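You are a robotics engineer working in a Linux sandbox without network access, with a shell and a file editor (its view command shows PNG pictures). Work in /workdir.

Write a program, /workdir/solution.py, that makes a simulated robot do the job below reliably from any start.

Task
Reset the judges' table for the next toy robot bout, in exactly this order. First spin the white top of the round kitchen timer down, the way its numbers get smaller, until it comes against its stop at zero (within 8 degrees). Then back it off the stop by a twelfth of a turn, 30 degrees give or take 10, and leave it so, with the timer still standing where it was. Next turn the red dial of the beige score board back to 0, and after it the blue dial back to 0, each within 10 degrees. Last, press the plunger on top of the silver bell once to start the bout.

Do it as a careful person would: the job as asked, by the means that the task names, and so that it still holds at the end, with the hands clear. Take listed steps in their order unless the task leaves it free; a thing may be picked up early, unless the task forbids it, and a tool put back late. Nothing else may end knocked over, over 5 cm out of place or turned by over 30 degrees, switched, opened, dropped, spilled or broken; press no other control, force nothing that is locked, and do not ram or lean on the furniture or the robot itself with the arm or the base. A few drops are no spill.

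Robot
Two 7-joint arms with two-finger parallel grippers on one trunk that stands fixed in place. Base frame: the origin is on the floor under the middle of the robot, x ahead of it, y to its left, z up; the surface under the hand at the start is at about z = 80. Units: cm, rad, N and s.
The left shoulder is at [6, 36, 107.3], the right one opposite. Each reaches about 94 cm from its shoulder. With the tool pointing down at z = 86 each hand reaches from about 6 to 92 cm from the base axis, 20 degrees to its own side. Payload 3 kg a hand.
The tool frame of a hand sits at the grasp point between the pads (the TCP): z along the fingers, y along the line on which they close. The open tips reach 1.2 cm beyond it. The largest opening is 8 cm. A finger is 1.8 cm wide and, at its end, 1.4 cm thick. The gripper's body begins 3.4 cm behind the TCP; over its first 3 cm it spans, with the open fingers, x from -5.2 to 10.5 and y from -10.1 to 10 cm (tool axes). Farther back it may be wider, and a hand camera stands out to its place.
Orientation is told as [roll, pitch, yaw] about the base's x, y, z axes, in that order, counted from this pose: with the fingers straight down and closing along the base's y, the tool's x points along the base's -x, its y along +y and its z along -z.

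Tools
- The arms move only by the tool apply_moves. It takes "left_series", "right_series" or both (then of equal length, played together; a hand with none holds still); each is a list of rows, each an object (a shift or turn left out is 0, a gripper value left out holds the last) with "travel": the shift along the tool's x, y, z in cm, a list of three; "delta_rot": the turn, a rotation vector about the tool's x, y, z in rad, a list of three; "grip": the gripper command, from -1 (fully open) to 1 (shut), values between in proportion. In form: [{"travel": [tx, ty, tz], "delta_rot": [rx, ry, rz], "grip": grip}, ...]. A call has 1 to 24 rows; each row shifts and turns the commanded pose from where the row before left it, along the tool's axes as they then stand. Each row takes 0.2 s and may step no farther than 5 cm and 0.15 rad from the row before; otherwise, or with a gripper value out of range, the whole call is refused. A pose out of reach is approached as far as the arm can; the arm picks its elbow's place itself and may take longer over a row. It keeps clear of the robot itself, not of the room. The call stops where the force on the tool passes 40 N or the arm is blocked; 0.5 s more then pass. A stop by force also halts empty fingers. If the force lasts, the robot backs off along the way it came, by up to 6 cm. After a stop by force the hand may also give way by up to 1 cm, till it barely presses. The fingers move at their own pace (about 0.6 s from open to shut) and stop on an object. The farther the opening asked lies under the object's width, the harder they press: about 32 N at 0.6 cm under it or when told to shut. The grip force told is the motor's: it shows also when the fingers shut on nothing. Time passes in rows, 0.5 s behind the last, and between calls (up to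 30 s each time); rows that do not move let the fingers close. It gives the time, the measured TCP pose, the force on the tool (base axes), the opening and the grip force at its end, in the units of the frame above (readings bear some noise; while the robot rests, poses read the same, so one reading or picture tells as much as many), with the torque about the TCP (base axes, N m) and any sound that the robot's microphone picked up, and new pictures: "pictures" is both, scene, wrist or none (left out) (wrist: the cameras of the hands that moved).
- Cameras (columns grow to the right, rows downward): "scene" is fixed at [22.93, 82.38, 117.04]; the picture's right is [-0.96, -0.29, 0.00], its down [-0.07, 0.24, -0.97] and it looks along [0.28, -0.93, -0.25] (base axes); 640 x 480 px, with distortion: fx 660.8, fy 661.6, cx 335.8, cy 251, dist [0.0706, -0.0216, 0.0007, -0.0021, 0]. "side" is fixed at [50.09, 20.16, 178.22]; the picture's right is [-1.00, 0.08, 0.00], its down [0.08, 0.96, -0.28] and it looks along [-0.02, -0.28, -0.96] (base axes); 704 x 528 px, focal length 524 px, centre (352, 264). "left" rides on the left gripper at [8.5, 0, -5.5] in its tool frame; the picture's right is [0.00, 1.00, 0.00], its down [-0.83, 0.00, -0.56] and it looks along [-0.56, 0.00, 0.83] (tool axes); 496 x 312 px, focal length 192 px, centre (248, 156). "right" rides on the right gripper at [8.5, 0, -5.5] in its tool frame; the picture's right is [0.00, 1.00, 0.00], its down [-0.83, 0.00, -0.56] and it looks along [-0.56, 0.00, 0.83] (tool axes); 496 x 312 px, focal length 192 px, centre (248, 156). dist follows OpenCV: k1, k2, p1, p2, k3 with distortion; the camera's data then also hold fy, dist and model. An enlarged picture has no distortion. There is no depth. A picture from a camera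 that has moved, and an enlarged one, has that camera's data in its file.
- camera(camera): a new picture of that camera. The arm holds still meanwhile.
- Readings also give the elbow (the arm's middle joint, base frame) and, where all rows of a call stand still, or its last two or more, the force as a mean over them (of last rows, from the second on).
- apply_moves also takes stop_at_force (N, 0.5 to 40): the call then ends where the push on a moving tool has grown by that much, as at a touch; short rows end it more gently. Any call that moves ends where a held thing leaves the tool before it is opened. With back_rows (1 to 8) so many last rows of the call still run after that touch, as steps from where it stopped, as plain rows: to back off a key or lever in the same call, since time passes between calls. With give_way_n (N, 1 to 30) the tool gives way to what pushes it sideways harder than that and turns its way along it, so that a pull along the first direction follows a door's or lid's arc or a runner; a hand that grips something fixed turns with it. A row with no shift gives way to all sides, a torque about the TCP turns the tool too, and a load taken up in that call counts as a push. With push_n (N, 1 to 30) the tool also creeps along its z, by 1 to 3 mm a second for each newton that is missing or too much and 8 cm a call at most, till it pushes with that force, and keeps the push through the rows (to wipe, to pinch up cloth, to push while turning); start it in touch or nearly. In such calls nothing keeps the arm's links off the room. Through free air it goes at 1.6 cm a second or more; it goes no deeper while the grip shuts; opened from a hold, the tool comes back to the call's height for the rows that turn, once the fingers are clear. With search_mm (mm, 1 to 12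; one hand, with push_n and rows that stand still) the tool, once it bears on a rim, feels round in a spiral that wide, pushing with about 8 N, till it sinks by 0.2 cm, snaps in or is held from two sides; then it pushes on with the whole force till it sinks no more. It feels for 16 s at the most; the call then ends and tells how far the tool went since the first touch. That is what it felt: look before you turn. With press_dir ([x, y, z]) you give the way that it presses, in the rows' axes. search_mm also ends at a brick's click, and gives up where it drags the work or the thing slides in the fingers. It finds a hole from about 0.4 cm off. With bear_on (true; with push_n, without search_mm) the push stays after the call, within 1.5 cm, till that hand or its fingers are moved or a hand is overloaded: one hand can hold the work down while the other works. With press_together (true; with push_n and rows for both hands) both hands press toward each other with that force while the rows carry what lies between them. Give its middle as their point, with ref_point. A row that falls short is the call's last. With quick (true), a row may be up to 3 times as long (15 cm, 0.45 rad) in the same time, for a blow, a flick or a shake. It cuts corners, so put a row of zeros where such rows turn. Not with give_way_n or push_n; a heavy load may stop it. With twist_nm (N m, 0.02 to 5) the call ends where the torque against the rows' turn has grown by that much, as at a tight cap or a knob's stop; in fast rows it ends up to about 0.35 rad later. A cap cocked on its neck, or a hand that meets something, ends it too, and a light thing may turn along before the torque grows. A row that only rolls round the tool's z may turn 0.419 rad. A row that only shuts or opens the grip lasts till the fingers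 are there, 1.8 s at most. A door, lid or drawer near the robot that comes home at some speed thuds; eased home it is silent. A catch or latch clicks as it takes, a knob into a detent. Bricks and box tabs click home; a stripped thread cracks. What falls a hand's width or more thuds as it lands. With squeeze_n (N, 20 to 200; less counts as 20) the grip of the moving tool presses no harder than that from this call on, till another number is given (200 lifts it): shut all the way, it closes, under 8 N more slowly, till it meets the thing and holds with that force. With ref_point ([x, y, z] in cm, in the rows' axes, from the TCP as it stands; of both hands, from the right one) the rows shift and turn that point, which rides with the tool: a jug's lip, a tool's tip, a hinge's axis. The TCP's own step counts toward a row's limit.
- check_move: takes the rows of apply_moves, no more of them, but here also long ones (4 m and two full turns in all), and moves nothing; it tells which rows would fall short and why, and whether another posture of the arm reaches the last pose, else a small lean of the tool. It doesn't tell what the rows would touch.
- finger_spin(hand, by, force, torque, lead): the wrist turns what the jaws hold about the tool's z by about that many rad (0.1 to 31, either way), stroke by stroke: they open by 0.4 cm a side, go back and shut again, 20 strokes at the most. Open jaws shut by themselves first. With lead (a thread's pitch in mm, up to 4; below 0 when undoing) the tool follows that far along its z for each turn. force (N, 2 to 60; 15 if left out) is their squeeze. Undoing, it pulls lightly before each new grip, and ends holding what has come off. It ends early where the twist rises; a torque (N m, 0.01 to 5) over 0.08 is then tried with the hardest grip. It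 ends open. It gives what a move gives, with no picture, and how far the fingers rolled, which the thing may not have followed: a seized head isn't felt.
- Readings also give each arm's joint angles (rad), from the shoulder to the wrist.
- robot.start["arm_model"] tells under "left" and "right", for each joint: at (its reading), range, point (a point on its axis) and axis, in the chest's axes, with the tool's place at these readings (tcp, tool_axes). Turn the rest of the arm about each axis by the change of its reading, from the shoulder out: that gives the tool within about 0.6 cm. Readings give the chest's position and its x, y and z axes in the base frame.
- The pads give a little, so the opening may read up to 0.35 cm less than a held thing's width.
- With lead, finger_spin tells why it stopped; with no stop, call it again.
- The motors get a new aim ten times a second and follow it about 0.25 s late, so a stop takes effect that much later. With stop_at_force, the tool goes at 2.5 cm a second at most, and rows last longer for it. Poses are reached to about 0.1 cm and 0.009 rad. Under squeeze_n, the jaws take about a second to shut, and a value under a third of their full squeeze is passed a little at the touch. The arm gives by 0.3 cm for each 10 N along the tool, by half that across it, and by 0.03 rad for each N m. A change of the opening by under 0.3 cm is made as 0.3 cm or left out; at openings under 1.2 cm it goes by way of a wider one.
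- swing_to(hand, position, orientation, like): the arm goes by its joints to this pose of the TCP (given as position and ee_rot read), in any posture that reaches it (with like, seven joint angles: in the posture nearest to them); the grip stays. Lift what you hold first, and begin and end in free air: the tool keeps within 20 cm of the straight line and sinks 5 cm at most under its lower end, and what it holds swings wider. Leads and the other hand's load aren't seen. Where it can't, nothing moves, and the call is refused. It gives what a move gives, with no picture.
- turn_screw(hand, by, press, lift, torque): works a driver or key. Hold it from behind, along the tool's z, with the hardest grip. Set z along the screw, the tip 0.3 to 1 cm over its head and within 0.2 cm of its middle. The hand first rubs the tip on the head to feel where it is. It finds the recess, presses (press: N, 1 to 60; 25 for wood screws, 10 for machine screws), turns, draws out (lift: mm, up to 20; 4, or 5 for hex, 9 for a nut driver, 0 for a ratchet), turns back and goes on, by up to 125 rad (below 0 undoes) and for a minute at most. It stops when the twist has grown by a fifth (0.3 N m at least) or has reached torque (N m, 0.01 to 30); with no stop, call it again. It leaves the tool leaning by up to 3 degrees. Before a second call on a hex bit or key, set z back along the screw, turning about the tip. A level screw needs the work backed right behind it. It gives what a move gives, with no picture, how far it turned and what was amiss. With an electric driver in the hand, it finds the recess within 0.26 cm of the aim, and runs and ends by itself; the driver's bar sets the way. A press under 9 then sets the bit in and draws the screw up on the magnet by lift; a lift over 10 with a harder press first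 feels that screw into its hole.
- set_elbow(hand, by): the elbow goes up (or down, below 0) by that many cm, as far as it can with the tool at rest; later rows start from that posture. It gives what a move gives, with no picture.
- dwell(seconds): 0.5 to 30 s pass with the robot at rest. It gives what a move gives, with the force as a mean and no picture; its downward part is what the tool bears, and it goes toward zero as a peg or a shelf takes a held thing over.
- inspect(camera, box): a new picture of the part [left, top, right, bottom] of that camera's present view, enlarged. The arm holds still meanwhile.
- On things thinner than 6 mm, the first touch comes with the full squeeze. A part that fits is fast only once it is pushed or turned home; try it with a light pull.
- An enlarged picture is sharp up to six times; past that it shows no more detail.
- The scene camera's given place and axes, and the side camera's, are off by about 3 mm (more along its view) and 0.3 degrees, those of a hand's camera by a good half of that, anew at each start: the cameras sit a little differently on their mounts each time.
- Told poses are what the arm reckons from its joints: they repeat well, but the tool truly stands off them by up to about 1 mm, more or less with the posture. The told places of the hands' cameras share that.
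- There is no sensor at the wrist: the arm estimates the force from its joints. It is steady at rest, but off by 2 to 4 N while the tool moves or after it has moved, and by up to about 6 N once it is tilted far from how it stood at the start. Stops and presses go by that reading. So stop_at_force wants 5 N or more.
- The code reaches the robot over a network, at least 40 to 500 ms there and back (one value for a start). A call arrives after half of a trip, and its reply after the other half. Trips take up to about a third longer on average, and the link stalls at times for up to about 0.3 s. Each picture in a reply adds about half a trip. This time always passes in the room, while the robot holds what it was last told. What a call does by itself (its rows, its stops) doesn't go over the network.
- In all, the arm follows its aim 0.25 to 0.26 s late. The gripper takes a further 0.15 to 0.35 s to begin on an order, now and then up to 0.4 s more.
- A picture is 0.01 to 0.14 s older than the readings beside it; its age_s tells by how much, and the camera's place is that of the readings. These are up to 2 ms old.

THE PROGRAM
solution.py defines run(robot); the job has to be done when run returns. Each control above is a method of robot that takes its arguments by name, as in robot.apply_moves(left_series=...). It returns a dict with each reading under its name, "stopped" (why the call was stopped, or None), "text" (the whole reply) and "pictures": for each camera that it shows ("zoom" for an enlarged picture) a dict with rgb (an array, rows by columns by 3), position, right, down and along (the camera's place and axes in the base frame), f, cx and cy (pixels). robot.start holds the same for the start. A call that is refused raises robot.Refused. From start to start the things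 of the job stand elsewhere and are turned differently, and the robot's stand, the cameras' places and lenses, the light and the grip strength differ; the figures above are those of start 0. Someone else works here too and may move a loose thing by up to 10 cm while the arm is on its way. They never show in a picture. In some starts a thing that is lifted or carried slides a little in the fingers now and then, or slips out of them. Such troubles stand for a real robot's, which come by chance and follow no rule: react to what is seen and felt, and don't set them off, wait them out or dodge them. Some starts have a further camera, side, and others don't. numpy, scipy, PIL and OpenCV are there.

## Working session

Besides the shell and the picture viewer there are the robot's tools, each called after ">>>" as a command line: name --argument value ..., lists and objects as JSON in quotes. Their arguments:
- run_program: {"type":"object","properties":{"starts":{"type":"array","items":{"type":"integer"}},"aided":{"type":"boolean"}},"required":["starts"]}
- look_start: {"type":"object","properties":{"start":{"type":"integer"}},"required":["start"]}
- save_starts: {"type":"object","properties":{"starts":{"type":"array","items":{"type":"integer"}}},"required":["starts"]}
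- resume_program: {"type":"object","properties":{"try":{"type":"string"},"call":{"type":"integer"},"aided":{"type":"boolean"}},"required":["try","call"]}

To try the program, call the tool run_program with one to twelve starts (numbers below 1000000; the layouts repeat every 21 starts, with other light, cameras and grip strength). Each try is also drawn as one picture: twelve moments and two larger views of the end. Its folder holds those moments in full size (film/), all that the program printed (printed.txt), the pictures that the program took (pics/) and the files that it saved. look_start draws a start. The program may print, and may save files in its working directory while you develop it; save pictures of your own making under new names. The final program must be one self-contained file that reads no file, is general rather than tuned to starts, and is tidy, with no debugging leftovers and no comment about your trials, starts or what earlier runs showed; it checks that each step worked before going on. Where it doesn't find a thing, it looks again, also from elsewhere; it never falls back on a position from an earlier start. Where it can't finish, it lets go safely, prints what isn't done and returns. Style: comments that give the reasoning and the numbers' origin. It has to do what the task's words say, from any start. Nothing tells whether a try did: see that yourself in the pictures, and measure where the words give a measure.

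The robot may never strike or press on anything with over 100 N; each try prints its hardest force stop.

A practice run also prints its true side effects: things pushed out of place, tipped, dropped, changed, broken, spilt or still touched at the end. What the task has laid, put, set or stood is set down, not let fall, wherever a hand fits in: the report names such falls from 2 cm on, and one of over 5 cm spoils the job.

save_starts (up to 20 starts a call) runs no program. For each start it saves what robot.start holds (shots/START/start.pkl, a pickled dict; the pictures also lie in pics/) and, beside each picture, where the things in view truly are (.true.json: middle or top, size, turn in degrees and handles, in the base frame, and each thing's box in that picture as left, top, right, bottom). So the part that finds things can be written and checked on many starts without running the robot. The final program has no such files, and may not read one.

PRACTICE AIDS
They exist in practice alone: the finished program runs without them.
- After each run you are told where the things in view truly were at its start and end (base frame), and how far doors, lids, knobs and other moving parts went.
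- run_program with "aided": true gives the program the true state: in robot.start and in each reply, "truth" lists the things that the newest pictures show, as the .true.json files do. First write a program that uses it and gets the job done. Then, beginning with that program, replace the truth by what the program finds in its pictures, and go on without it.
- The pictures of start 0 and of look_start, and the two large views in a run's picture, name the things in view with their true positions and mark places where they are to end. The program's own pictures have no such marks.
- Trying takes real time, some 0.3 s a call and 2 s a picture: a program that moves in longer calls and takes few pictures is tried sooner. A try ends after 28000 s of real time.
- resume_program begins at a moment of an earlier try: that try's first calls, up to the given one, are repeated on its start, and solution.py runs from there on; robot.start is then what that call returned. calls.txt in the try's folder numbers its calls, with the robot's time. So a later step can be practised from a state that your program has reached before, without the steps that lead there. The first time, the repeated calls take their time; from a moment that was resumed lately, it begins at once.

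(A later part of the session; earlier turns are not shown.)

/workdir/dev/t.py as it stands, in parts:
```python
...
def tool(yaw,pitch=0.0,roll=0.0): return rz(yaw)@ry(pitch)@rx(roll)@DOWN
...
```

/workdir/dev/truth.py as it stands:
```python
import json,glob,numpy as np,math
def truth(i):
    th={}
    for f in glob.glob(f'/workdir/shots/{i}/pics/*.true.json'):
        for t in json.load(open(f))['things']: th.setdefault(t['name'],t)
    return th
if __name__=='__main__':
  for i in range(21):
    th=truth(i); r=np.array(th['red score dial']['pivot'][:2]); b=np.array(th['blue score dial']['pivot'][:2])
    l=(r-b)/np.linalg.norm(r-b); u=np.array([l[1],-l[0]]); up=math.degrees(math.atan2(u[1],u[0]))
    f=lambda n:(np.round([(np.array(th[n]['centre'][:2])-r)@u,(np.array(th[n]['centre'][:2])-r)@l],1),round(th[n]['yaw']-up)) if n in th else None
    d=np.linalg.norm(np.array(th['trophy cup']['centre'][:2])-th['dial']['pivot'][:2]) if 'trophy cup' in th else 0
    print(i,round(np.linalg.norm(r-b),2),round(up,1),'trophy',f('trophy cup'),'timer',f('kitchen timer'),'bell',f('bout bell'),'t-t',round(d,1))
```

View /workdir/start0/pics/000_scene.png

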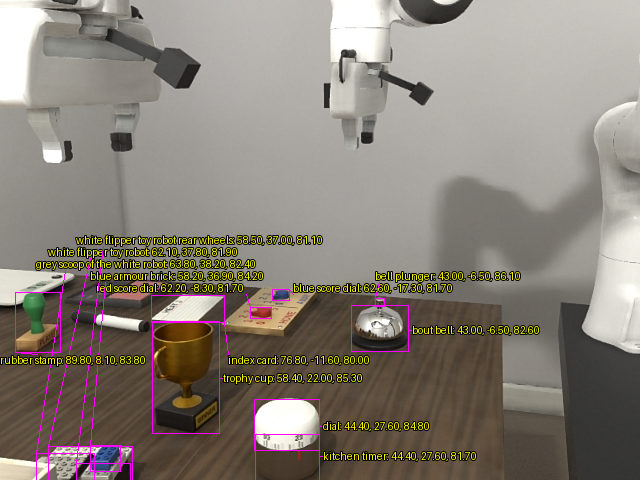

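```bash
cd /workdir; mkdir -p src; cat > src/p1_base.py <<'E'
"""Reset the judges' table: kitchen timer, red dial, blue dial, bell.

Everything is found with the two hand cameras. Lengths are in cm, angles in rad; azimuths and
turns count counter-clockwise as seen from above.
"""
import itertools
import math
from collections import namedtuple

import cv2
import numpy as np
from scipy import ndimage
from scipy.spatial.transform import Rotation

DEG = math.pi / 180
TABLE = 80.0

# The hand's lowest corner is at most 1.5 below the TCP and the tallest thing on the table, the
# trophy, ends at TABLE + 10.5: from this TCP height on the hand passes over everything.
TRAVEL_Z = TABLE + 13.5

# Pitch at which a hand camera looks straight down: it looks along [-0.56, 0, 0.83] of the tool.
CAMERA_DOWN = math.atan2(0.56, 0.83)

# A pose without roll keeps the line on which the fingers close level. At yaw 0 the camera is on
# the robot's side of the hand; a positive pitch leans the wrist away from the camera.
Pose = namedtuple("Pose", "position yaw pitch")

# An upright cylinder that the hand has to stay out of.
Column = namedtuple("Column", "xy radius top")


class Trouble(Exception):
    """A step cannot be done, or did not work."""


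def wrap(angle):
    return (angle + math.pi) % (2 * math.pi) - math.pi


def heading(vector):
    return math.atan2(vector[1], vector[0])


def direction(azimuth):
    return np.stack([np.cos(azimuth), np.sin(azimuth)], axis=-1)


def at_height(xy, z):
    xy = np.asarray(xy, float)
    return np.concatenate([xy, np.broadcast_to(np.asarray(z, float)[..., None], xy.shape[:-1] + (1,))], axis=-1)


def tool_axes(yaw, pitch, roll=0.0):
    """The tool's x, y and z as columns, in the base frame."""
    return Rotation.from_euler("xyz", [roll, pitch, yaw]).as_matrix() * [-1.0, 1.0, -1.0]


class View:
    """An undistorted picture together with the place of its camera."""

    def __init__(self, picture, shift=0.0):
        self.rgb = np.asarray(picture["rgb"], np.float32)
        self.eye = np.asarray(picture["position"], float) + shift
        self.axes = np.array([picture[name] for name in ("right", "down", "along")], float)
        self.focal = picture["f"]
        self.middle = np.array([picture["cx"], picture["cy"]], float)

    def colours(self, points):
        """Colours at a grid of points of the room; NaN where the picture does not reach."""
        seen = (points - self.eye) @ self.axes.T
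        pixels = self.middle - 0.5 + self.focal * seen[..., :2] / np.maximum(seen[..., 2:], 1e-3)
        return cv2.remap(self.rgb, pixels.clip(-9, 9999).astype(np.float32), None, cv2.INTER_LINEAR,
                         borderMode=cv2.BORDER_CONSTANT, borderValue=(np.nan,) * 3)

    def plan(self, centre, half, z, step):
        """The level plane at height z as seen from above: the xy of each cell, and its colour."""
        offsets = np.arange(-half, half + step / 2, step)
        xy = np.stack(np.meshgrid(offsets, offsets, indexing="ij"), axis=-1) + np.asarray(centre)[:2]
        return xy, self.colours(at_height(xy, z))

    def carry(self, xy, z, onto_z):
        """Where points at height z appear on the level plane at onto_z."""
        return self.eye[:2] + (xy - self.eye[:2]) * ((self.eye[2] - onto_z) / (self.eye[2] - z))

E
cat > src/p3_arm.py <<'E'

# ---------------------------------------------------------------------------------------------
# The arms
# ---------------------------------------------------------------------------------------------

def box_points(x, y, z):
    """Points at most 1 cm apart on the faces of a box."""
    ticks = [np.linspace(lo, hi, math.ceil(hi - lo) + 1) for lo, hi in (x, y, z)]
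    points = np.stack(np.meshgrid(*ticks), axis=-1).reshape(-1, 3)
    return points[((points == points.min(0)) | (points == points.max(0))).any(1)]


def finger_points(opening):
    """Both fingers in tool axes: 1.8 wide, 1.4 thick at the pad and 2.6 near the gripper's body."""
    face = opening / 2
    finger = np.vstack([box_points((-0.9, 0.9), (face, face + 1.4), (-0.8, 1.2)),
                        box_points((-1.0, 1.0), (face, face + 2.6), (-3.4, -0.8))])
    return np.vstack([finger, finger * [1, -1, 1]])


# The rest of the hand in tool axes, measured in pictures of it.
HAND_POINTS = np.vstack([
    box_points((-2.0, 2.0), (-10.2, 10.2), (-11.0, -3.4)),              # gripper's body
    box_points((-5.3, -2.0), (-1.7, 1.7), (-8.5, -4.7)),                # plug on its back
    box_points((7.4, 11.0), (-1.3, 1.3), (-8.3, -5.0)),                 # camera
    box_points((2.0, 7.4), (-0.6, 0.6), (-9.5, -7.0)),                  # camera's bracket
    at_height(9.3 * direction(np.arange(0, 360, 8) * DEG), -11.5)])     # wrist with its handle


def clearance(pose, points, columns):
    """Least distance between the hand (points in tool axes) and the columns; below 0 inside."""
    placed = pose.position + points @ tool_axes(pose.yaw, pose.pitch).T
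    least = math.inf
    for column in columns:
        beside = np.linalg.norm(placed[:, :2] - column.xy, axis=1) - column.radius
        above = placed[:, 2] - column.top
        gaps = np.where((beside > 0) & (above > 0), np.hypot(beside, above), np.maximum(beside, above))
        least = min(least, gaps.min())
    return least


class Kinematics:
    """Tells which poses an arm reaches with room to spare in every joint.

    An arm that runs into a joint limit stalls and reports a force that is not there. The last
    joint gets the widest margin, as its angle depends on where the arm puts its elbow.
    """
    MARGIN = np.array([0.15, 0.15, 0.15, 0.15, 0.15, 0.15, 0.35])

    def __init__(self, start, hand):
        model, chest = start["arm_model"][hand], np.array(start["chest position"])
        self.home = np.array(model["at"])
        self.low, self.high = np.array(model["range"]).T
        self.points = np.array(model["point"]) + chest
        self.axes = np.array(model["axis"]) / np.linalg.norm(model["axis"], axis=1)[:, None]
        self.tcp = np.array(model["tcp"]) + chest
        self.tool = Rotation.from_matrix(np.array(model["tool_axes"]).T).as_matrix()
        self.shoulder = self.points[0, :2]

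    def azimuth(self, position):
        return heading(position[:2] - self.shoulder)

    def unwound(self, pose):
        """The same pose with its yaw in the one full turn that the last joint can cover."""
        middle = self.azimuth(pose.position) + (self.low[6] + self.high[6]) / 2 * np.sign(self.axes[6, 2])
        return pose._replace(yaw=middle + wrap(pose.yaw - middle))

    def forward(self, joints):
        """TCP, tool axes and Jacobian at these joint angles."""
        turns = Rotation.from_rotvec(self.axes * (joints - self.home)[:, None]).as_matrix()
        rotation, shift = np.eye(3), np.zeros(3)
        axes, points = np.empty((7, 3)), np.empty((7, 3))
        for k, turn in enumerate(turns):
            axes[k], points[k] = rotation @ self.axes[k], rotation @ self.points[k] + shift
            rotation = rotation @ turn
            shift = points[k] - rotation @ self.points[k]
        tcp = rotation @ self.tcp + shift
        return tcp, rotation @ self.tool, np.vstack([np.cross(axes, tcp - points).T, axes.T])

    def reaches(self, pose):
        """Whether the pose (its yaw as it stands, not wrapped) is reached with the elbow up."""
        swing = self.azimuth(pose.position) - self.azimuth(self.tcp)
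        seed = self.home.copy()
        seed[0] += swing * np.sign(self.axes[0, 2])
        seed[6] += (pose.yaw - heading(-self.tool[:, 0]) - swing) * np.sign(self.axes[6, 2])
        # Damped Newton steps; a rad of turn weighs like 30 cm, the length of the arm's links.
        weight = np.array([1, 1, 1, 30, 30, 30.0])
        joints, wanted = seed, tool_axes(pose.yaw, pose.pitch)
        for _ in range(15):
            tcp, axes, jacobian = self.forward(joints)
            error = weight * np.r_[pose.position - tcp, Rotation.from_matrix(wanted @ axes.T).as_rotvec()]
            if np.abs(error).max() < 0.1:
                bent = joints[3] > 0.8     # a nearly straight arm is singular
                return bent and np.all((joints > self.low + self.MARGIN) & (joints < self.high - self.MARGIN))
            jacobian = jacobian * weight[:, None]
            step = jacobian.T @ np.linalg.solve(jacobian @ jacobian.T + np.eye(6), error)
            joints = joints + step / max(1.0, np.abs(step).max() / 0.5)
        return False


class Arm:
    """One arm with its gripper and its camera."""
    ROW_CM, ROW_RAD, CALL_ROWS = 4.5, 0.145, 24     # just inside the limits of apply_moves

    def __init__(self, robot, hand):
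        self.robot, self.hand = robot, hand
        self.readings = robot.start
        self.kinematics = Kinematics(robot.start, hand)
        view = View(robot.start["pictures"][hand])
        self.camera_place = self.axes.T @ (view.eye - self.position)
        self.camera_axes = view.axes @ self.axes
        self.lens = view.focal, view.middle, np.array(view.rgb.shape[1::-1])
        self.camera_error = np.zeros(3)     # in tool axes; see calibrate

    def read(self, name):
        return self.readings[f"{self.hand}_{name}"]

    @property
    def position(self):
        return np.array(self.read("position"), float)

    @property
    def axes(self):
        roll, pitch, yaw = self.read("ee_rot")
        return tool_axes(yaw, pitch, roll)

    @property
    def pose(self):
        _, pitch, yaw = self.read("ee_rot")
        return self.kinematics.unwound(Pose(self.position, yaw, pitch))

    # -- moving --

    def play(self, rows, **options):
        """Runs rows, in as many calls as it takes; returns why they were stopped, or None."""
        for first in range(0, len(rows), self.CALL_ROWS):
            series = {f"{self.hand}_series": rows[first:first + self.CALL_ROWS]}
            self.readings = self.robot.apply_moves(**series, **options)
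            if self.readings["stopped"]:
                return self.readings["stopped"]
        return None

    def shift_row(self, shift):
        """A row that shifts the tool by a vector of the base frame."""
        return {"travel": (self.axes.T @ shift).tolist()}

    @staticmethod
    def grip_row(opening):
        return {"grip": 1 - opening / 4}     # -1 is the full 8 cm, 1 is shut

    def line(self, start, end, bulge=0.0):
        """Poses one row apart from start to end, bowed away from the shoulder by bulge."""
        length = np.linalg.norm(end.position - start.position) + math.pi * bulge
        turn = math.hypot(end.yaw - start.yaw, end.pitch - start.pitch)
        count = math.ceil(max(length / self.ROW_CM, turn / self.ROW_RAD) - 1e-3)
        outward = at_height(direction(self.kinematics.azimuth((start.position + end.position) / 2)), 0)
        poses = []
        for s in np.linspace(0, 1, count + 1)[1:]:
            position, yaw, pitch = (a + s * (b - a) for a, b in zip(start, end))
            poses.append(Pose(position + bulge * math.sin(math.pi * s) * outward, yaw, pitch))
        return poses

    def rows_through(self, poses):
        rows, position, axes = [], self.position, self.axes
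        for pose in poses:
            after = tool_axes(pose.yaw, pose.pitch)
            rows.append({"travel": (axes.T @ (pose.position - position)).tolist(),
                         "delta_rot": Rotation.from_matrix(axes.T @ after).as_rotvec().tolist()})
            position, axes = pose.position, after
        return rows

    def go(self, pose, opening=8.0):
        """Rises to the travel height if need be, and moves to a pose at or above that height."""
        start = self.pose
        raised = start._replace(position=at_height(start.position[:2], max(start.position[2], TRAVEL_Z)))
        # A straight way may lead too close to the shoulder for the elbow: then bow it outward.
        ways = [self.line(raised, self.kinematics.unwound(pose), bulge) for bulge in (0, 6, 12, 18)]
        way = next((w for w in ways if all(map(self.kinematics.reaches, w[1:-1:2]))), ways[2])
        rows = self.rows_through(self.line(start, raised) + way)
        # The last row stands still, so that the arm is at rest for a picture.
        rows += [{"travel": [0.0, 0.0, 0.0]}]
        rows[len(self.line(start, raised))].update(self.grip_row(opening))
        stopped = self.play(rows)
        if stopped or np.linalg.norm(self.position - pose.position) > 1.0:
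            raise Trouble(f"the {self.hand} arm did not get where it was sent ({stopped})")

    # -- looking --

    def look(self, point=None, radius=0.0):
        """A picture enlarged to show radius cm around a point, or else the whole view."""
        focal, middle, size = self.lens
        box = np.r_[0, 0, size]
        if point is not None:
            seen = self.camera_axes @ (self.axes.T @ (point - self.position) - self.camera_place)
            pixel = (middle + focal * seen[:2] / seen[2]).clip(10, size - 10)
            half = focal * radius * np.linalg.norm(seen) / seen[2] ** 2
            box = np.r_[np.maximum(pixel - half, 0), np.minimum(pixel + half, size)]
        reply = self.robot.inspect(camera=self.hand, box=[int(round(edge)) for edge in box])
        return View(reply["pictures"]["zoom"], self.axes @ self.camera_error)

    def shows(self, pose, point, radius):
        """Whether a ball is wholly in the picture from this pose, and clear of the open fingers."""
        focal, middle, _ = self.lens
        toward = tool_axes(pose.yaw, pose.pitch).T @ (point - pose.position) - self.camera_place
        seen = self.camera_axes @ toward
        spread = math.asin(min(1.0, radius / np.linalg.norm(toward)))
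        inside = np.abs(np.arctan2(seen[:2], seen[2])) + spread < np.arctan(middle / focal)
        fingers = OPEN_FINGERS - self.camera_place
        nearest = (fingers @ toward / np.linalg.norm(fingers, axis=1)).max() / np.linalg.norm(toward)
        return inside.all() and nearest < math.cos(spread)

    def viewpoint(self, point, radius, azimuth, slant, distance):
        """A pose from which the camera sees a ball, as nearly as possible from the given side.

        slant is the angle between the line of sight and the vertical. The costs below put the
        side of the camera first, then its slant and distance, and the hand's own posture last.
        """
        options = sorted(itertools.product(
            [(0, 0), (2, 20), (2, -20), (5, 40), (5, -40)],
            [(0, 1.0, 1.0), (1.5, 0.8, 1.25), (3, 0.7, 1.6)],
            [(0, 0), (0.6, 30), (0.6, -30), (1.2, 60), (1.2, -60), (1.8, 90), (1.8, -90)],
            [(0, 0.0), (0.3, 0.25), (0.3, -0.25), (0.8, 0.5), (0.8, -0.5)]),
            key=lambda option: sum(part[0] for part in option))
        for (_, aside), (_, steeper, farther), (_, twist), (_, lean) in options:
            side, tilt = azimuth + aside * DEG, slant * steeper
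            eye = point + distance * farther * at_height(direction(side) * math.sin(tilt), math.cos(tilt))
            yaw, pitch = side + math.pi + twist * DEG, CAMERA_DOWN - tilt + lean
            position = eye - tool_axes(yaw, pitch) @ self.camera_place
            pose = self.kinematics.unwound(Pose(position, yaw, pitch))
            # Outside this range of pitch the camera or the wrist would hang below the fingers.
            if (position[2] >= TRAVEL_Z and -0.5 <= pitch <= 0.9
                    and self.shows(pose, point, radius) and self.kinematics.reaches(pose)):
                return pose
        raise Trouble(f"the {self.hand} camera cannot be brought to look at {np.round(point)}")


OPEN_FINGERS = finger_points(8.0)

E
cat > dev/test_view.py <<'E'
import sys,pickle,time; sys.path.insert(0,'dev')
from truth import truth
exec(open('src/p1_base.py').read()+open('src/p3_arm.py').read())
class R: pass
for i in range(21):
    r=R(); r.start=pickle.load(open(f'shots/{i}/start.pkl','rb')); a=Arm(r,'left'); t=truth(i)
    T=at_height(t['dial']['pivot'][:2],84); out=[]; t0=time.time()
    for az in range(0,360,30):
        try:
            p=a.viewpoint(T,4.0,az*DEG,45*DEG,23); e=p.position+tool_axes(p.yaw,p.pitch)@a.camera_place-T
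            out.append(f"{wrap(heading(e)-az*DEG)/DEG:.0f}/{np.linalg.norm(e):.0f}/{wrap(p.yaw-heading(e)-math.pi)/DEG:.0f}/{p.pitch:.1f}")
        except Trouble: out.append('X')
    print(i,round(time.time()-t0,2),' '.join(out))
E
python dev/test_view.py
```

```text
0 0.04 0/23/0/-0.2 0/23/0/-0.2 0/23/0/-0.2 0/23/0/-0.2 -0/23/0/0.1 0/29/0/-0.0 0/29/0/-0.0 0/23/0/0.1 -0/23/0/-0.2 0/23/-30/-0.2 0/23/30/-0.2 0/23/30/-0.2
1 0.02 0/23/0/-0.2 0/23/0/-0.2 0/23/0/-0.2 0/23/0/-0.2 0/23/0/-0.2 0/23/0/-0.2 0/23/0/-0.2 0/23/0/-0.2 0/23/0/0.1 0/23/60/-0.2 0/23/30/-0.2 0/23/0/-0.2
2 0.04 0/23/0/-0.2 -0/23/-0/-0.2 -0/23/-0/-0.2 0/23/0/0.1 0/29/0/0.2 0/29/0/0.2 0/23/-60/0.1 0/23/0/-0.2 0/23/-30/-0.2 0/23/30/-0.4 0/23/30/-0.2 0/23/0/-0.2
3 0.03 0/23/0/-0.2 0/23/0/-0.2 0/23/0/-0.2 -0/23/0/-0.2 0/23/0/0.1 0/29/0/-0.0 0/23/0/0.1 0/23/0/-0.2 0/23/-30/-0.2 0/23/30/-0.4 0/23/30/-0.2 -0/23/0/-0.2
4 0.02 0/23/0/-0.2 0/23/-0/-0.2 -0/23/0/-0.2 0/23/0/-0.2 0/23/0/-0.2 0/23/0/-0.2 0/23/0/-0.2 0/23/0/-0.2 0/23/0/0.1 0/23/60/-0.2 0/23/30/-0.2 0/23/0/-0.2
5 0.24 0/23/0/-0.2 -0/23/0/-0.2 0/23/0/-0.2 -0/23/-0/-0.4 0/29/60/-0.0 0/37/30/0.0 0/37/0/0.5 0/37/-30/0.0 0/29/-60/-0.0 0/23/-60/-0.2 0/23/60/-0.2 0/23/30/-0.2
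6 0.07 0/23/30/-0.2 -0/23/0/-0.2 0/23/0/-0.2 -0/23/0/-0.2 0/23/0/-0.2 0/23/60/0.1 0/29/0/0.2 0/29/0/0.5 0/23/-60/0.1 0/23/0/-0.2 0/23/-30/-0.2 0/23/30/-0.2
7 0.06 0/23/0/-0.2 0/23/0/-0.2 -0/23/0/-0.2 -0/23/-0/-0.2 0/23/60/-0.2 -0/29/0/0.2 0/29/0/0.2 0/23/-60/-0.2 0/23/-0/-0.2 0/23/-30/-0.2 0/23/30/-0.2 0/23/0/-0.4
8 0.08 0/23/0/-0.2 0/23/-0/-0.2 0/23/0/-0.2 0/23/0/-0.2 0/23/60/-0.2 0/29/0/0.5 0/29/0/0.5 0/29/0/0.5 0/23/-30/-0.2 0/23/-0/0.1 0/23/60/-0.2 -0/23/30/-0.2
9 0.22 0/23/0/-0.2 -0/23/0/-0.2 0/23/0/-0.2 0/23/60/-0.2 0/29/60/0.2 0/37/0/0.3 0/37/0/0.3 0/29/-60/0.2 0/23/-60/-0.2 0/23/-30/-0.2 0/23/30/-0.2 0/23/30/-0.2
10 0.02 0/23/0/-0.2 0/23/0/-0.2 -0/23/0/-0.2 -0/23/0/-0.2 0/23/-0/0.1 -0/23/0/0.1 0/23/0/-0.2 0/23/0/0.1 0/23/60/-0.2 0/23/30/-0.2 0/23/0/-0.2 0/23/0/-0.2
11 0.02 0/23/0/-0.2 0/23/0/-0.2 0/23/-0/-0.2 0/23/0/-0.2 0/23/0/-0.2 -0/23/0/-0.2 0/23/0/-0.2 0/23/0/-0.2 0/23/-30/-0.2 0/23/30/-0.4 0/23/30/-0.2 0/23/0/-0.2
12 0.04 0/23/0/-0.2 0/23/0/-0.2 0/23/0/-0.2 0/23/0/-0.2 0/23/-0/0.1 0/29/0/-0.0 0/23/-60/0.1 0/23/0/-0.2 0/23/0/0.1 0/23/60/-0.2 0/23/30/-0.2 0/23/0/-0.2
13 0.02 0/23/0/-0.2 0/23/-0/-0.2 0/23/0/-0.2 0/23/0/-0.2 0/23/0/-0.2 0/23/0/-0.2 0/23/0/-0.2 0/23/0/-0.2 0/23/0/0.1 0/23/60/-0.2 0/23/30/-0.2 0/23/0/-0.2
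14 0.02 0/23/0/-0.2 -0/23/0/-0.2 0/23/-0/-0.2 0/23/0/-0.2 0/23/-0/-0.2 0/23/0/-0.2 -0/23/-0/-0.2 0/23/0/-0.2 0/23/0/0.1 0/23/60/-0.2 0/23/30/-0.2 0/23/0/-0.2
15 0.05 0/23/0/-0.2 0/23/0/-0.2 -0/23/-0/-0.2 0/23/0/-0.2 0/23/60/0.1 0/29/0/0.2 0/29/0/0.2 0/23/-60/0.1 0/23/0/-0.2 0/23/-30/-0.2 0/23/30/-0.2 0/23/30/-0.2
16 0.02 0/23/0/-0.2 -0/23/0/-0.2 0/23/0/-0.2 0/23/0/-0.2 0/23/-0/-0.2 0/23/0/0.1 0/23/0/0.1 0/23/-0/0.1 0/23/0/-0.2 0/23/-30/-0.2 0/23/30/-0.2 0/23/30/-0.2
17 0.14 0/23/30/-0.2 0/23/-0/-0.2 0/23/-0/-0.2 -0/23/0/-0.2 -0/23/30/-0.2 0/29/60/-0.0 -0/37/0/0.0 0/37/0/0.0 0/29/-60/0.2 0/23/-60/-0.2 0/23/-30/-0.2 0/23/30/-0.2
18 0.02 0/23/0/-0.2 0/23/0/-0.2 0/23/-0/-0.2 -0/23/0/-0.2 -0/23/0/-0.2 0/23/0/-0.2 0/23/0/-0.2 0/23/0/-0.2 0/23/0/-0.2 0/23/-30/-0.2 0/23/30/-0.2 -0/23/30/-0.2
19 0.02 0/23/0/-0.2 0/23/0/-0.2 0/23/-0/-0.2 -0/23/0/-0.2 0/23/0/-0.2 0/23/0/-0.2 -0/23/-0/-0.2 -0/23/0/-0.2 0/23/0/0.1 0/23/60/-0.2 0/23/30/-0.2 0/23/0/-0.2
20 0.04 0/23/0/-0.2 0/23/0/-0.2 0/23/0/-0.2 0/23/0/-0.2 0/23/-0/0.1 0/29/0/-0.0 0/23/-60/0.1 0/23/0/-0.2 0/23/0/0.1 0/23/60/-0.2 0/23/30/-0.2 0/23/0/-0.2
```

```bash
cd /workdir; cat > dev/rec.py <<'E'

import pickle
class Rec:
    """Development proxy: keeps truth and pictures."""
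    def __init__(s,robot):
        s.robot=robot; s.start=robot.start; s.Refused=robot.Refused; s.truth={}; s.log=[]; s.tag=''; s.last=robot.start; s.note(robot.start,'start',{})
    def note(s,r,name,kw):
        t=r.get('truth') or []
        if isinstance(t,dict): t=t.get('things',[])
        for x in t: s.truth[x['name']]=x
        if 'left_position' in r: s.last=r
        for k,p in (r.get('pictures') or {}).items():
            if name!='start': s.log.append(dict(tag=s.tag,cam=kw.get('camera'),pic=p,truth=dict(s.truth),t=s.last['time_s'],state={k:v for k,v in s.last.items() if k.startswith(('left_','right_'))}))
        return r
    def __getattr__(s,n):
        f=getattr(s.robot,n)
        return lambda **kw: s.note(f(**kw),n,kw)
    def save(s): pickle.dump(s.log,open('log.pkl','wb'))
E
cat > dev/collect.py <<'E'
def run(robot):
    r=Rec(robot); L=Arm(r,'left'); R=Arm(r,'right')
    try:
        R.go(Pose(np.array([64.,-14,108]),0,CAMERA_DOWN)) if L.position[1]>18 else None
        L.go(Pose(np.array([52.,26,108]),0,CAMERA_DOWN)); r.tag='surveyL'; L.look()
        R.go(Pose(np.array([64.,-14,108]),0,CAMERA_DOWN)); r.tag='surveyR'; R.look()
        T=at_height(r.truth['dial']['pivot'][:2],84.5); r.tag='timer far'; L.look(T,7)
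        red=at_height(r.truth['red score dial']['pivot'][:2],82); blue=at_height(r.truth['blue score dial']['pivot'][:2],82)
        bell=at_height(r.truth['bout bell']['centre'][:2],83); 
        r.tag='bell far'; R.look(bell,7)
        r.tag='board far'; R.look((red+blue)/2,12)
        tro=at_height(r.truth['trophy cup']['centre'][:2],88); r.tag='trophy far'; R.look(tro,9)
        L.go(Pose(np.array([50.,38,110]),0,0))
        mid=(red+blue)/2
        for az in (180,0):
            R.go(R.viewpoint(mid,7,az*DEG,0,23)); r.tag='red'; R.look(red,4.5); r.tag='blue'; R.look(blue,4.5)
        R.go(R.viewpoint(tro,6,math.pi,0,22)); r.tag='trophy'; R.look(tro,7)
        R.go(R.viewpoint(bell,5,math.pi,0,20)); r.tag='bell'; R.look(bell,6)
        R.go(Pose(at_height(bell[:2],TRAVEL_Z),0.3,0),0); r.tag='bell hover'; R.look(bell,6)
        R.go(Pose(np.array([50.,-38,110]),0,0))
        a0=L.kinematics.azimuth(T)
        for az in (-45,45,135,225):
            p=L.viewpoint(T,4,a0+az*DEG,45*DEG,23); L.go(p); r.tag='ring'; L.look(T,4)
            q=L.read('joint angles')
            if max(q[3]-2.9,q[6]-1.85,-3.42-q[6])>0: print('near limit',az,q)
        L.go(Pose(at_height(T[:2],TRAVEL_Z),a0,0.3)); r.tag='timer hover'; L.look(T,5)
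    except Trouble as e: print('TROUBLE',r.tag,e,L.read('joint angles'),R.read('joint angles'))
    print('time',r.last['time_s']); r.save()
E
cat src/p1_base.py src/p3_arm.py dev/rec.py dev/collect.py > solution.py
```

```text
(no output)
```

>>> run_program --starts '[26,41,32]' --aided true

```text
start 26: the program ran to its end; ended at 19 s after 17 calls; force stops 0; side effects: none; picture: runs/013_start26/film.png
truly, at the start (base frame, cm): dial middle [33.9, 35.2, 84.8], turned to 119.3 degrees (shut 0.0, open 355.0); red score dial middle [65.6, -14.6, 81.7], turned to 80.0 degrees (shut 0.0, open 200.0); blue score dial middle [65.8, -23.6, 81.7], turned to 40.0 degrees (shut 0.0, open 200.0); bell plunger middle [46.5, -12.3, 86.1], slid to -0.0 (shut 0.0, open 0.6); trophy cup middle [62.7, 13.6, 85.3], turned -98.0 degrees; blue armour brick middle [62.7, 30.7, 84.2], turned 12.0 degrees; white flipper toy robot rear wheels middle [63.1, 30.8, 81.1], turned to -0.0 degrees (shut 0.0, open 360.0); white flipper toy robot middle [66.7, 31.5, 81.9], turned 12.0 degrees; bout bell middle [46.5, -12.3, 82.6], turned -88.0 degrees; grey scoop of the white robot middle [68.4, 31.9, 82.4], turned to -0.0 degrees (shut 0.0, open 70.0); white flipper toy robot front wheels middle [67.4, 31.7, 81.1], turned to -0.0 degrees (shut 0.0, open 360.0); kitchen timer middle [33.9, 35.2, 81.7], turned 117.0 degrees; index card middle [80.2, -18.3, 80.0], turned -85.0 degrees; sponge middle [80.6, 34.8, 81.6]
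truly, at the end (base frame, cm): dial middle [33.9, 35.2, 84.8], turned to 117.3 degrees (shut 0.0, open 355.0); red score dial middle [65.6, -14.6, 81.7], turned to 80.0 degrees (shut 0.0, open 200.0); blue score dial middle [65.8, -23.6, 81.7], turned to 40.0 degrees (shut 0.0, open 200.0); bell plunger middle [46.5, -12.3, 86.1], slid to -0.0 (shut 0.0, open 0.6); marker pen middle [87.9, -7.5, 80.9], turned -6.0 degrees; trophy cup middle [62.7, 13.6, 85.3], turned -98.0 degrees; index card middle [80.2, -18.3, 80.0], turned -85.0 degrees; rubber stamp middle [93.6, 1.2, 83.8], turned -80.0 degrees; blue armour brick middle [62.7, 30.7, 84.2], turned 12.0 degrees; bout bell middle [46.5, -12.3, 82.6], turned -88.0 degrees; ink pad middle [94.8, -20.8, 80.8], turned -88.0 degrees; white flipper toy robot rear wheels middle [63.1, 30.8, 81.1], turned to -0.0 degrees (shut 0.0, open 360.0); kitchen timer middle [33.9, 35.2, 81.7], turned 117.0 degrees; white flipper toy robot middle [66.7, 31.5, 81.9], turned 12.0 degrees; grey scoop of the white robot middle [68.4, 31.9, 82.4], turned to -0.0 degrees (shut 0.0, open 70.0); white flipper toy robot front wheels middle [67.4, 31.7, 81.1], turned to -0.0 degrees (shut 0.0, open 360.0)
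truly, parts that move: dial turns from 0 (shut) to 355 (open) degrees: 119.3 at the start, 117.3 to 119.3 on the way, 117.3 at the end; red score dial turns from 0 (shut) to 200 (open) degrees: 80 at the start, 80 to 80 on the way, 80 at the end; blue score dial turns from 0 (shut) to 200 (open) degrees: 40 at the start, 40 to 40 on the way, 40 at the end; bell plunger slides from 0 (shut) to 6 (open) mm: -0 at the start, -0 to -0 on the way, -0 at the end; white flipper toy robot rear wheels turns from 0 (shut) to 360 (open) degrees: -0 at the start, -0 to -0 on the way, -0 at the end; grey scoop of the white robot turns from 0 (shut) to 70 (open) degrees: -0 at the start, -0 to -0 on the way, -0 at the end; white flipper toy robot front wheels turns from 0 (shut) to 360 (open) degrees: -0 at the start, -0 to -0 on the way, -0 at the end
TROUBLE blue the right arm did not get where it was sent (None) [0.096, -0.347, -0.129, 2.358, -0.047, 1.133, -0.01] [0.567, 1.147, 0.113, 0.525, -0.593, 1.817, -0.995]
time 19.3

start 41: the program ran to its end; ended at 48 s after 33 calls; force stops 0; side effects: none; picture: runs/013_start41/film.png
truly, at the start (base frame, cm): dial middle [42.4, 21.2, 84.8], turned to 119.3 degrees (shut 0.0, open 355.0); red score dial middle [61.8, -17.7, 81.7], turned to 80.0 degrees (shut 0.0, open 200.0); blue score dial middle [61.7, -26.7, 81.7], turned to 40.0 degrees (shut 0.0, open 200.0); bell plunger middle [42.8, -14.7, 86.1], slid to -0.0 (shut 0.0, open 0.6); kitchen timer middle [42.4, 21.2, 81.7], turned -179.0 degrees; blue armour brick middle [60.6, 27.7, 84.2], turned 10.0 degrees; white flipper toy robot rear wheels middle [60.9, 27.7, 81.1], turned to -0.0 degrees (shut 0.0, open 360.0); white flipper toy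 robot middle [64.6, 28.3, 81.9], turned 10.0 degrees; trophy cup middle [59.8, -8.0, 85.3], turned -100.0 degrees; grey scoop of the white robot middle [66.3, 28.6, 82.4], turned to -0.0 degrees (shut 0.0, open 70.0); white flipper toy robot front wheels middle [65.3, 28.5, 81.1], turned to -0.0 degrees (shut 0.0, open 360.0); bout bell middle [42.8, -14.7, 82.6], turned -90.0 degrees; index card middle [76.3, -21.9, 80.0], turned -87.0 degrees; sponge middle [78.5, 31.1, 81.6]
truly, at the end (base frame, cm): dial middle [42.4, 21.2, 84.8], turned to 114.5 degrees (shut 0.0, open 355.0); red score dial middle [61.8, -17.7, 81.7], turned to 80.0 degrees (shut 0.0, open 200.0); blue score dial middle [61.7, -26.7, 81.7], turned to 40.0 degrees (shut 0.0, open 200.0); bell plunger middle [42.8, -14.7, 86.1], slid to -0.0 (shut 0.0, open 0.6); kitchen timer middle [42.4, 21.2, 81.7], turned -179.0 degrees; blue armour brick middle [60.6, 27.7, 84.2], turned 10.0 degrees; white flipper toy robot rear wheels middle [60.9, 27.7, 81.1], turned to -0.0 degrees (shut 0.0, open 360.0); white flipper toy robot middle [64.6, 28.3, 81.9], turned 10.0 degrees; white flipper toy robot front wheels middle [65.3, 28.5, 81.1], turned to -0.0 degrees (shut 0.0, open 360.0); grey scoop of the white robot middle [66.3, 28.6, 82.4], turned to -0.0 degrees (shut 0.0, open 70.0); trophy cup middle [59.8, -8.0, 85.3], turned -100.0 degrees; bout bell middle [42.8, -14.7, 82.6], turned -90.0 degrees; sponge middle [78.5, 31.1, 81.6]; index card middle [76.3, -21.9, 80.0], turned -87.0 degrees
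truly, parts that move: dial turns from 0 (shut) to 355 (open) degrees: 119.3 at the start, 114.5 to 119.3 on the way, 114.5 at the end; red score dial turns from 0 (shut) to 200 (open) degrees: 80 at the start, 80 to 80 on the way, 80 at the end; blue score dial turns from 0 (shut) to 200 (open) degrees: 40 at the start, 40 to 40 on the way, 40 at the end; bell plunger slides from 0 (shut) to 6 (open) mm: -0 at the start, -0 to -0 on the way, -0 at the end; white flipper toy robot rear wheels turns from 0 (shut) to 360 (open) degrees: -0 at the start, -0 to -0 on the way, -0 at the end; grey scoop of the white robot turns from 0 (shut) to 70 (open) degrees: -0 at the start, -0 to -0 on the way, -0 at the end; white flipper toy robot front wheels turns from 0 (shut) to 360 (open) degrees: -0 at the start, -0 to -0 on the way, -0 at the end; green flipper toy robot rear wheels turns from 0 (shut) to 360 (open) degrees: -0 at the start, -0 to -0 on the way, -0 at the end
time 47.5

start 32: the program ran to its end; ended at 57 s after 34 calls; force stops 0; side effects: none; picture: runs/013_start32/film.png
truly, at the start (base frame, cm): dial middle [56.8, -3.2, 84.8], turned to 119.3 degrees (shut 0.0, open 355.0); red score dial middle [63.5, -23.9, 81.7], turned to 80.0 degrees (shut 0.0, open 200.0); blue score dial middle [62.4, -32.9, 81.7], turned to 40.0 degrees (shut 0.0, open 200.0); bell plunger middle [44.9, -19.0, 86.1], slid to -0.0 (shut 0.0, open 0.6); kitchen timer middle [56.8, -3.2, 81.7], turned 53.0 degrees; trophy cup middle [70.1, -11.7, 85.3], turned -106.0 degrees; blue armour brick middle [67.0, 21.3, 84.2], turned 4.0 degrees; bout bell middle [44.9, -19.0, 82.6], turned -96.0 degrees; white flipper toy robot rear wheels middle [67.4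, 21.3, 81.1], turned to -0.0 degrees (shut 0.0, open 360.0); white flipper toy robot middle [71.1, 21.6, 81.9], turned 4.0 degrees; grey scoop of the white robot middle [72.8, 21.7, 82.4], turned to -0.0 degrees (shut 0.0, open 70.0); white flipper toy robot front wheels middle [71.8, 21.6, 81.1], turned to -0.0 degrees (shut 0.0, open 360.0)
truly, at the end (base frame, cm): dial middle [56.8, -3.2, 84.8], turned to 113.6 degrees (shut 0.0, open 355.0); red score dial middle [63.5, -23.9, 81.7], turned to 80.0 degrees (shut 0.0, open 200.0); blue score dial middle [62.4, -32.9, 81.7], turned to 40.0 degrees (shut 0.0, open 200.0); bell plunger middle [44.9, -19.0, 86.1], slid to -0.0 (shut 0.0, open 0.6); kitchen timer middle [56.8, -3.2, 81.7], turned 53.0 degrees; trophy cup middle [70.1, -11.7, 85.3], turned -106.0 degrees; bout bell middle [44.9, -19.0, 82.6], turned -96.0 degrees; blue armour brick middle [67.0, 21.3, 84.2], turned 4.0 degrees; white flipper toy robot rear wheels middle [67.4, 21.3, 81.1], turned to -0.0 degrees (shut 0.0, open 360.0); white flipper toy robot middle [71.1, 21.6, 81.9], turned 4.0 degrees; white flipper toy robot front wheels middle [71.8, 21.6, 81.1], turned to -0.0 degrees (shut 0.0, open 360.0); grey scoop of the white robot middle [72.8, 21.7, 82.4], turned to -0.0 degrees (shut 0.0, open 70.0); index card middle [77.4, -29.6, 80.0], turned -93.0 degrees; marker pen middle [86.5, -20.1, 80.9], turned -14.0 degrees; rubber stamp middle [93.4, -12.3, 83.8], turned -88.0 degrees; sponge middle [85.2, 22.8, 81.6]
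truly, parts that move: dial turns from 0 (shut) to 355 (open) degrees: 119.3 at the start, 113.6 to 119.3 on the way, 113.6 at the end; red score dial turns from 0 (shut) to 200 (open) degrees: 80 at the start, 80 to 80 on the way, 80 at the end; blue score dial turns from 0 (shut) to 200 (open) degrees: 40 at the start, 40 to 40 on the way, 40 at the end; bell plunger slides from 0 (shut) to 6 (open) mm: -0 at the start, -0 to -0 on the way, -0 at the end; white flipper toy robot rear wheels turns from 0 (shut) to 360 (open) degrees: -0 at the start, -0 to -0 on the way, -0 at the end; grey scoop of the white robot turns from 0 (shut) to 70 (open) degrees: -0 at the start, -0 to -0 on the way, -0 at the end; white flipper toy robot front wheels turns from 0 (shut) to 360 (open) degrees: -0 at the start, -0 to -0 on the way, -0 at the end; green flipper toy robot rear wheels turns from 0 (shut) to 360 (open) degrees: -0 at the start, -0 to -0 on the way, -0 at the end
time 56.4
```

```bash
cd /workdir; tail -5 runs/013_start26/calls.txt | cut -c1-300; cat > dev/t.py <<'E'
import sys,pickle,time; sys.path.insert(0,'dev')
from truth import truth
exec(open('src/p1_base.py').read()+open('src/p3_arm.py').read())
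class R: pass
r=R(); r.start=pickle.load(open(f'shots/5/start.pkl','rb')); a=Arm(r,'right')
p=a.viewpoint(np.array([65.5,-19.2,82]),7,0,0,23); q=a.viewpoint(np.array([62.7,13.6,88]),6,math.pi,0,22); print(p,q)
for b in (0,6,12,-6,-12): print(b,[int(a.kinematics.reaches(x)) for x in a.line(p,q,b)])
log=pickle.load(open('runs/013_start41/log.pkl','rb'))
ims=[]
for e in log:
    im=np.ascontiguousarray(e['pic']['rgb'][...,::-1]); print(e['tag'],e['t'],im.shape,round(e['pic']['f']),e['pic']['cx'],e['pic']['cy'])
    c=np.zeros((312,496,3),np.uint8); c[:im.shape[0],:im.shape[1]]=im[:312,:496]; ims.append(c)
ims+= [0*ims[0]]*(20-len(ims))
cv2.imwrite('dev/t.png',np.vstack([np.hstack(ims[i:i+4]) for i in range(0,20,4)]))
E
python dev/t.py
```

```text
13 14.4 s apply_moves
14 14.6 s inspect
15 14.7 s inspect
16 18.3 s apply_moves
17 19.3 s apply_moves
Pose(position=array([ 61.43650571, -19.31      ,  95.68046063]), yaw=np.float64(3.141592653589793), pitch=0.5935427130713417) Pose(position=array([ 64.82700994,  10.13591072, 100.68046063]), yaw=np.float64(-1.0471975511965976), pitch=0.5935427130713417)
0 [1, 1, 1, 1, 1, 1, 1, 1, 1, 1, 1, 1, 1, 1, 1, 0, 0, 0, 0, 0, 0, 0, 0, 0, 1, 1, 1, 1, 1]
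6 [1, 1, 1, 1, 1, 1, 1, 1, 1, 1, 1, 1, 0, 0, 0, 0, 0, 0, 0, 0, 0, 0, 0, 0, 0, 0, 1, 1, 1]
12 [1, 1, 1, 1, 1, 1, 1, 1, 1, 1, 0, 0, 0, 0, 0, 0, 0, 0, 0, 0, 0, 0, 0, 0, 0, 0, 0, 1, 1]
-6 [1, 1, 1, 1, 1, 1, 1, 1, 1, 1, 1, 1, 1, 1, 1, 1, 1, 1, 1, 1, 1, 1, 1, 1, 1, 1, 1, 1, 1]
-12 [1, 1, 1, 1, 1, 1, 1, 1, 1, 1, 1, 1, 1, 1, 1, 1, 1, 1, 1, 1, 1, 1, 1, 1, 1, 1, 1, 1, 1]
surveyL 1.9 (312, 496, 3) 192 248.0 156.0
surveyR 4.5 (312, 496, 3) 192 248.0 156.0
timer far 4.5 (312, 496, 3) 712 352.0 286.0
bell far 4.5 (312, 496, 3) 680 262.2 499.9
board far 4.5 (312, 496, 3) 447 353.9 137.4
trophy far 4.5 (312, 496, 3) 495 146.1 159.9
red 9.4 (312, 496, 3) 788 89.9 160.1
blue 9.4 (312, 496, 3) 788 399.9 160.1
red 15.4 (312, 496, 3) 777 399.9 162.1
blue 15.4 (312, 496, 3) 777 92.0 158.0
trophy 21.3 (312, 496, 3) 487 248.0 159.8
bell 23.5 (312, 496, 3) 520 249.4 157.4
bell hover 25.7 (312, 496, 3) 464 244.4 208.0
ring 35.5 (312, 496, 3) 788 539.5 213.5
ring 38.3 (312, 496, 3) 907 248.0 160.7
ring 41.7 (312, 496, 3) 843 245.8 -52.7
ring 45.1 (312, 496, 3) 843 250.2 -57.1
timer hover 47.5 (312, 496, 3) 554 246.6 115.6
```

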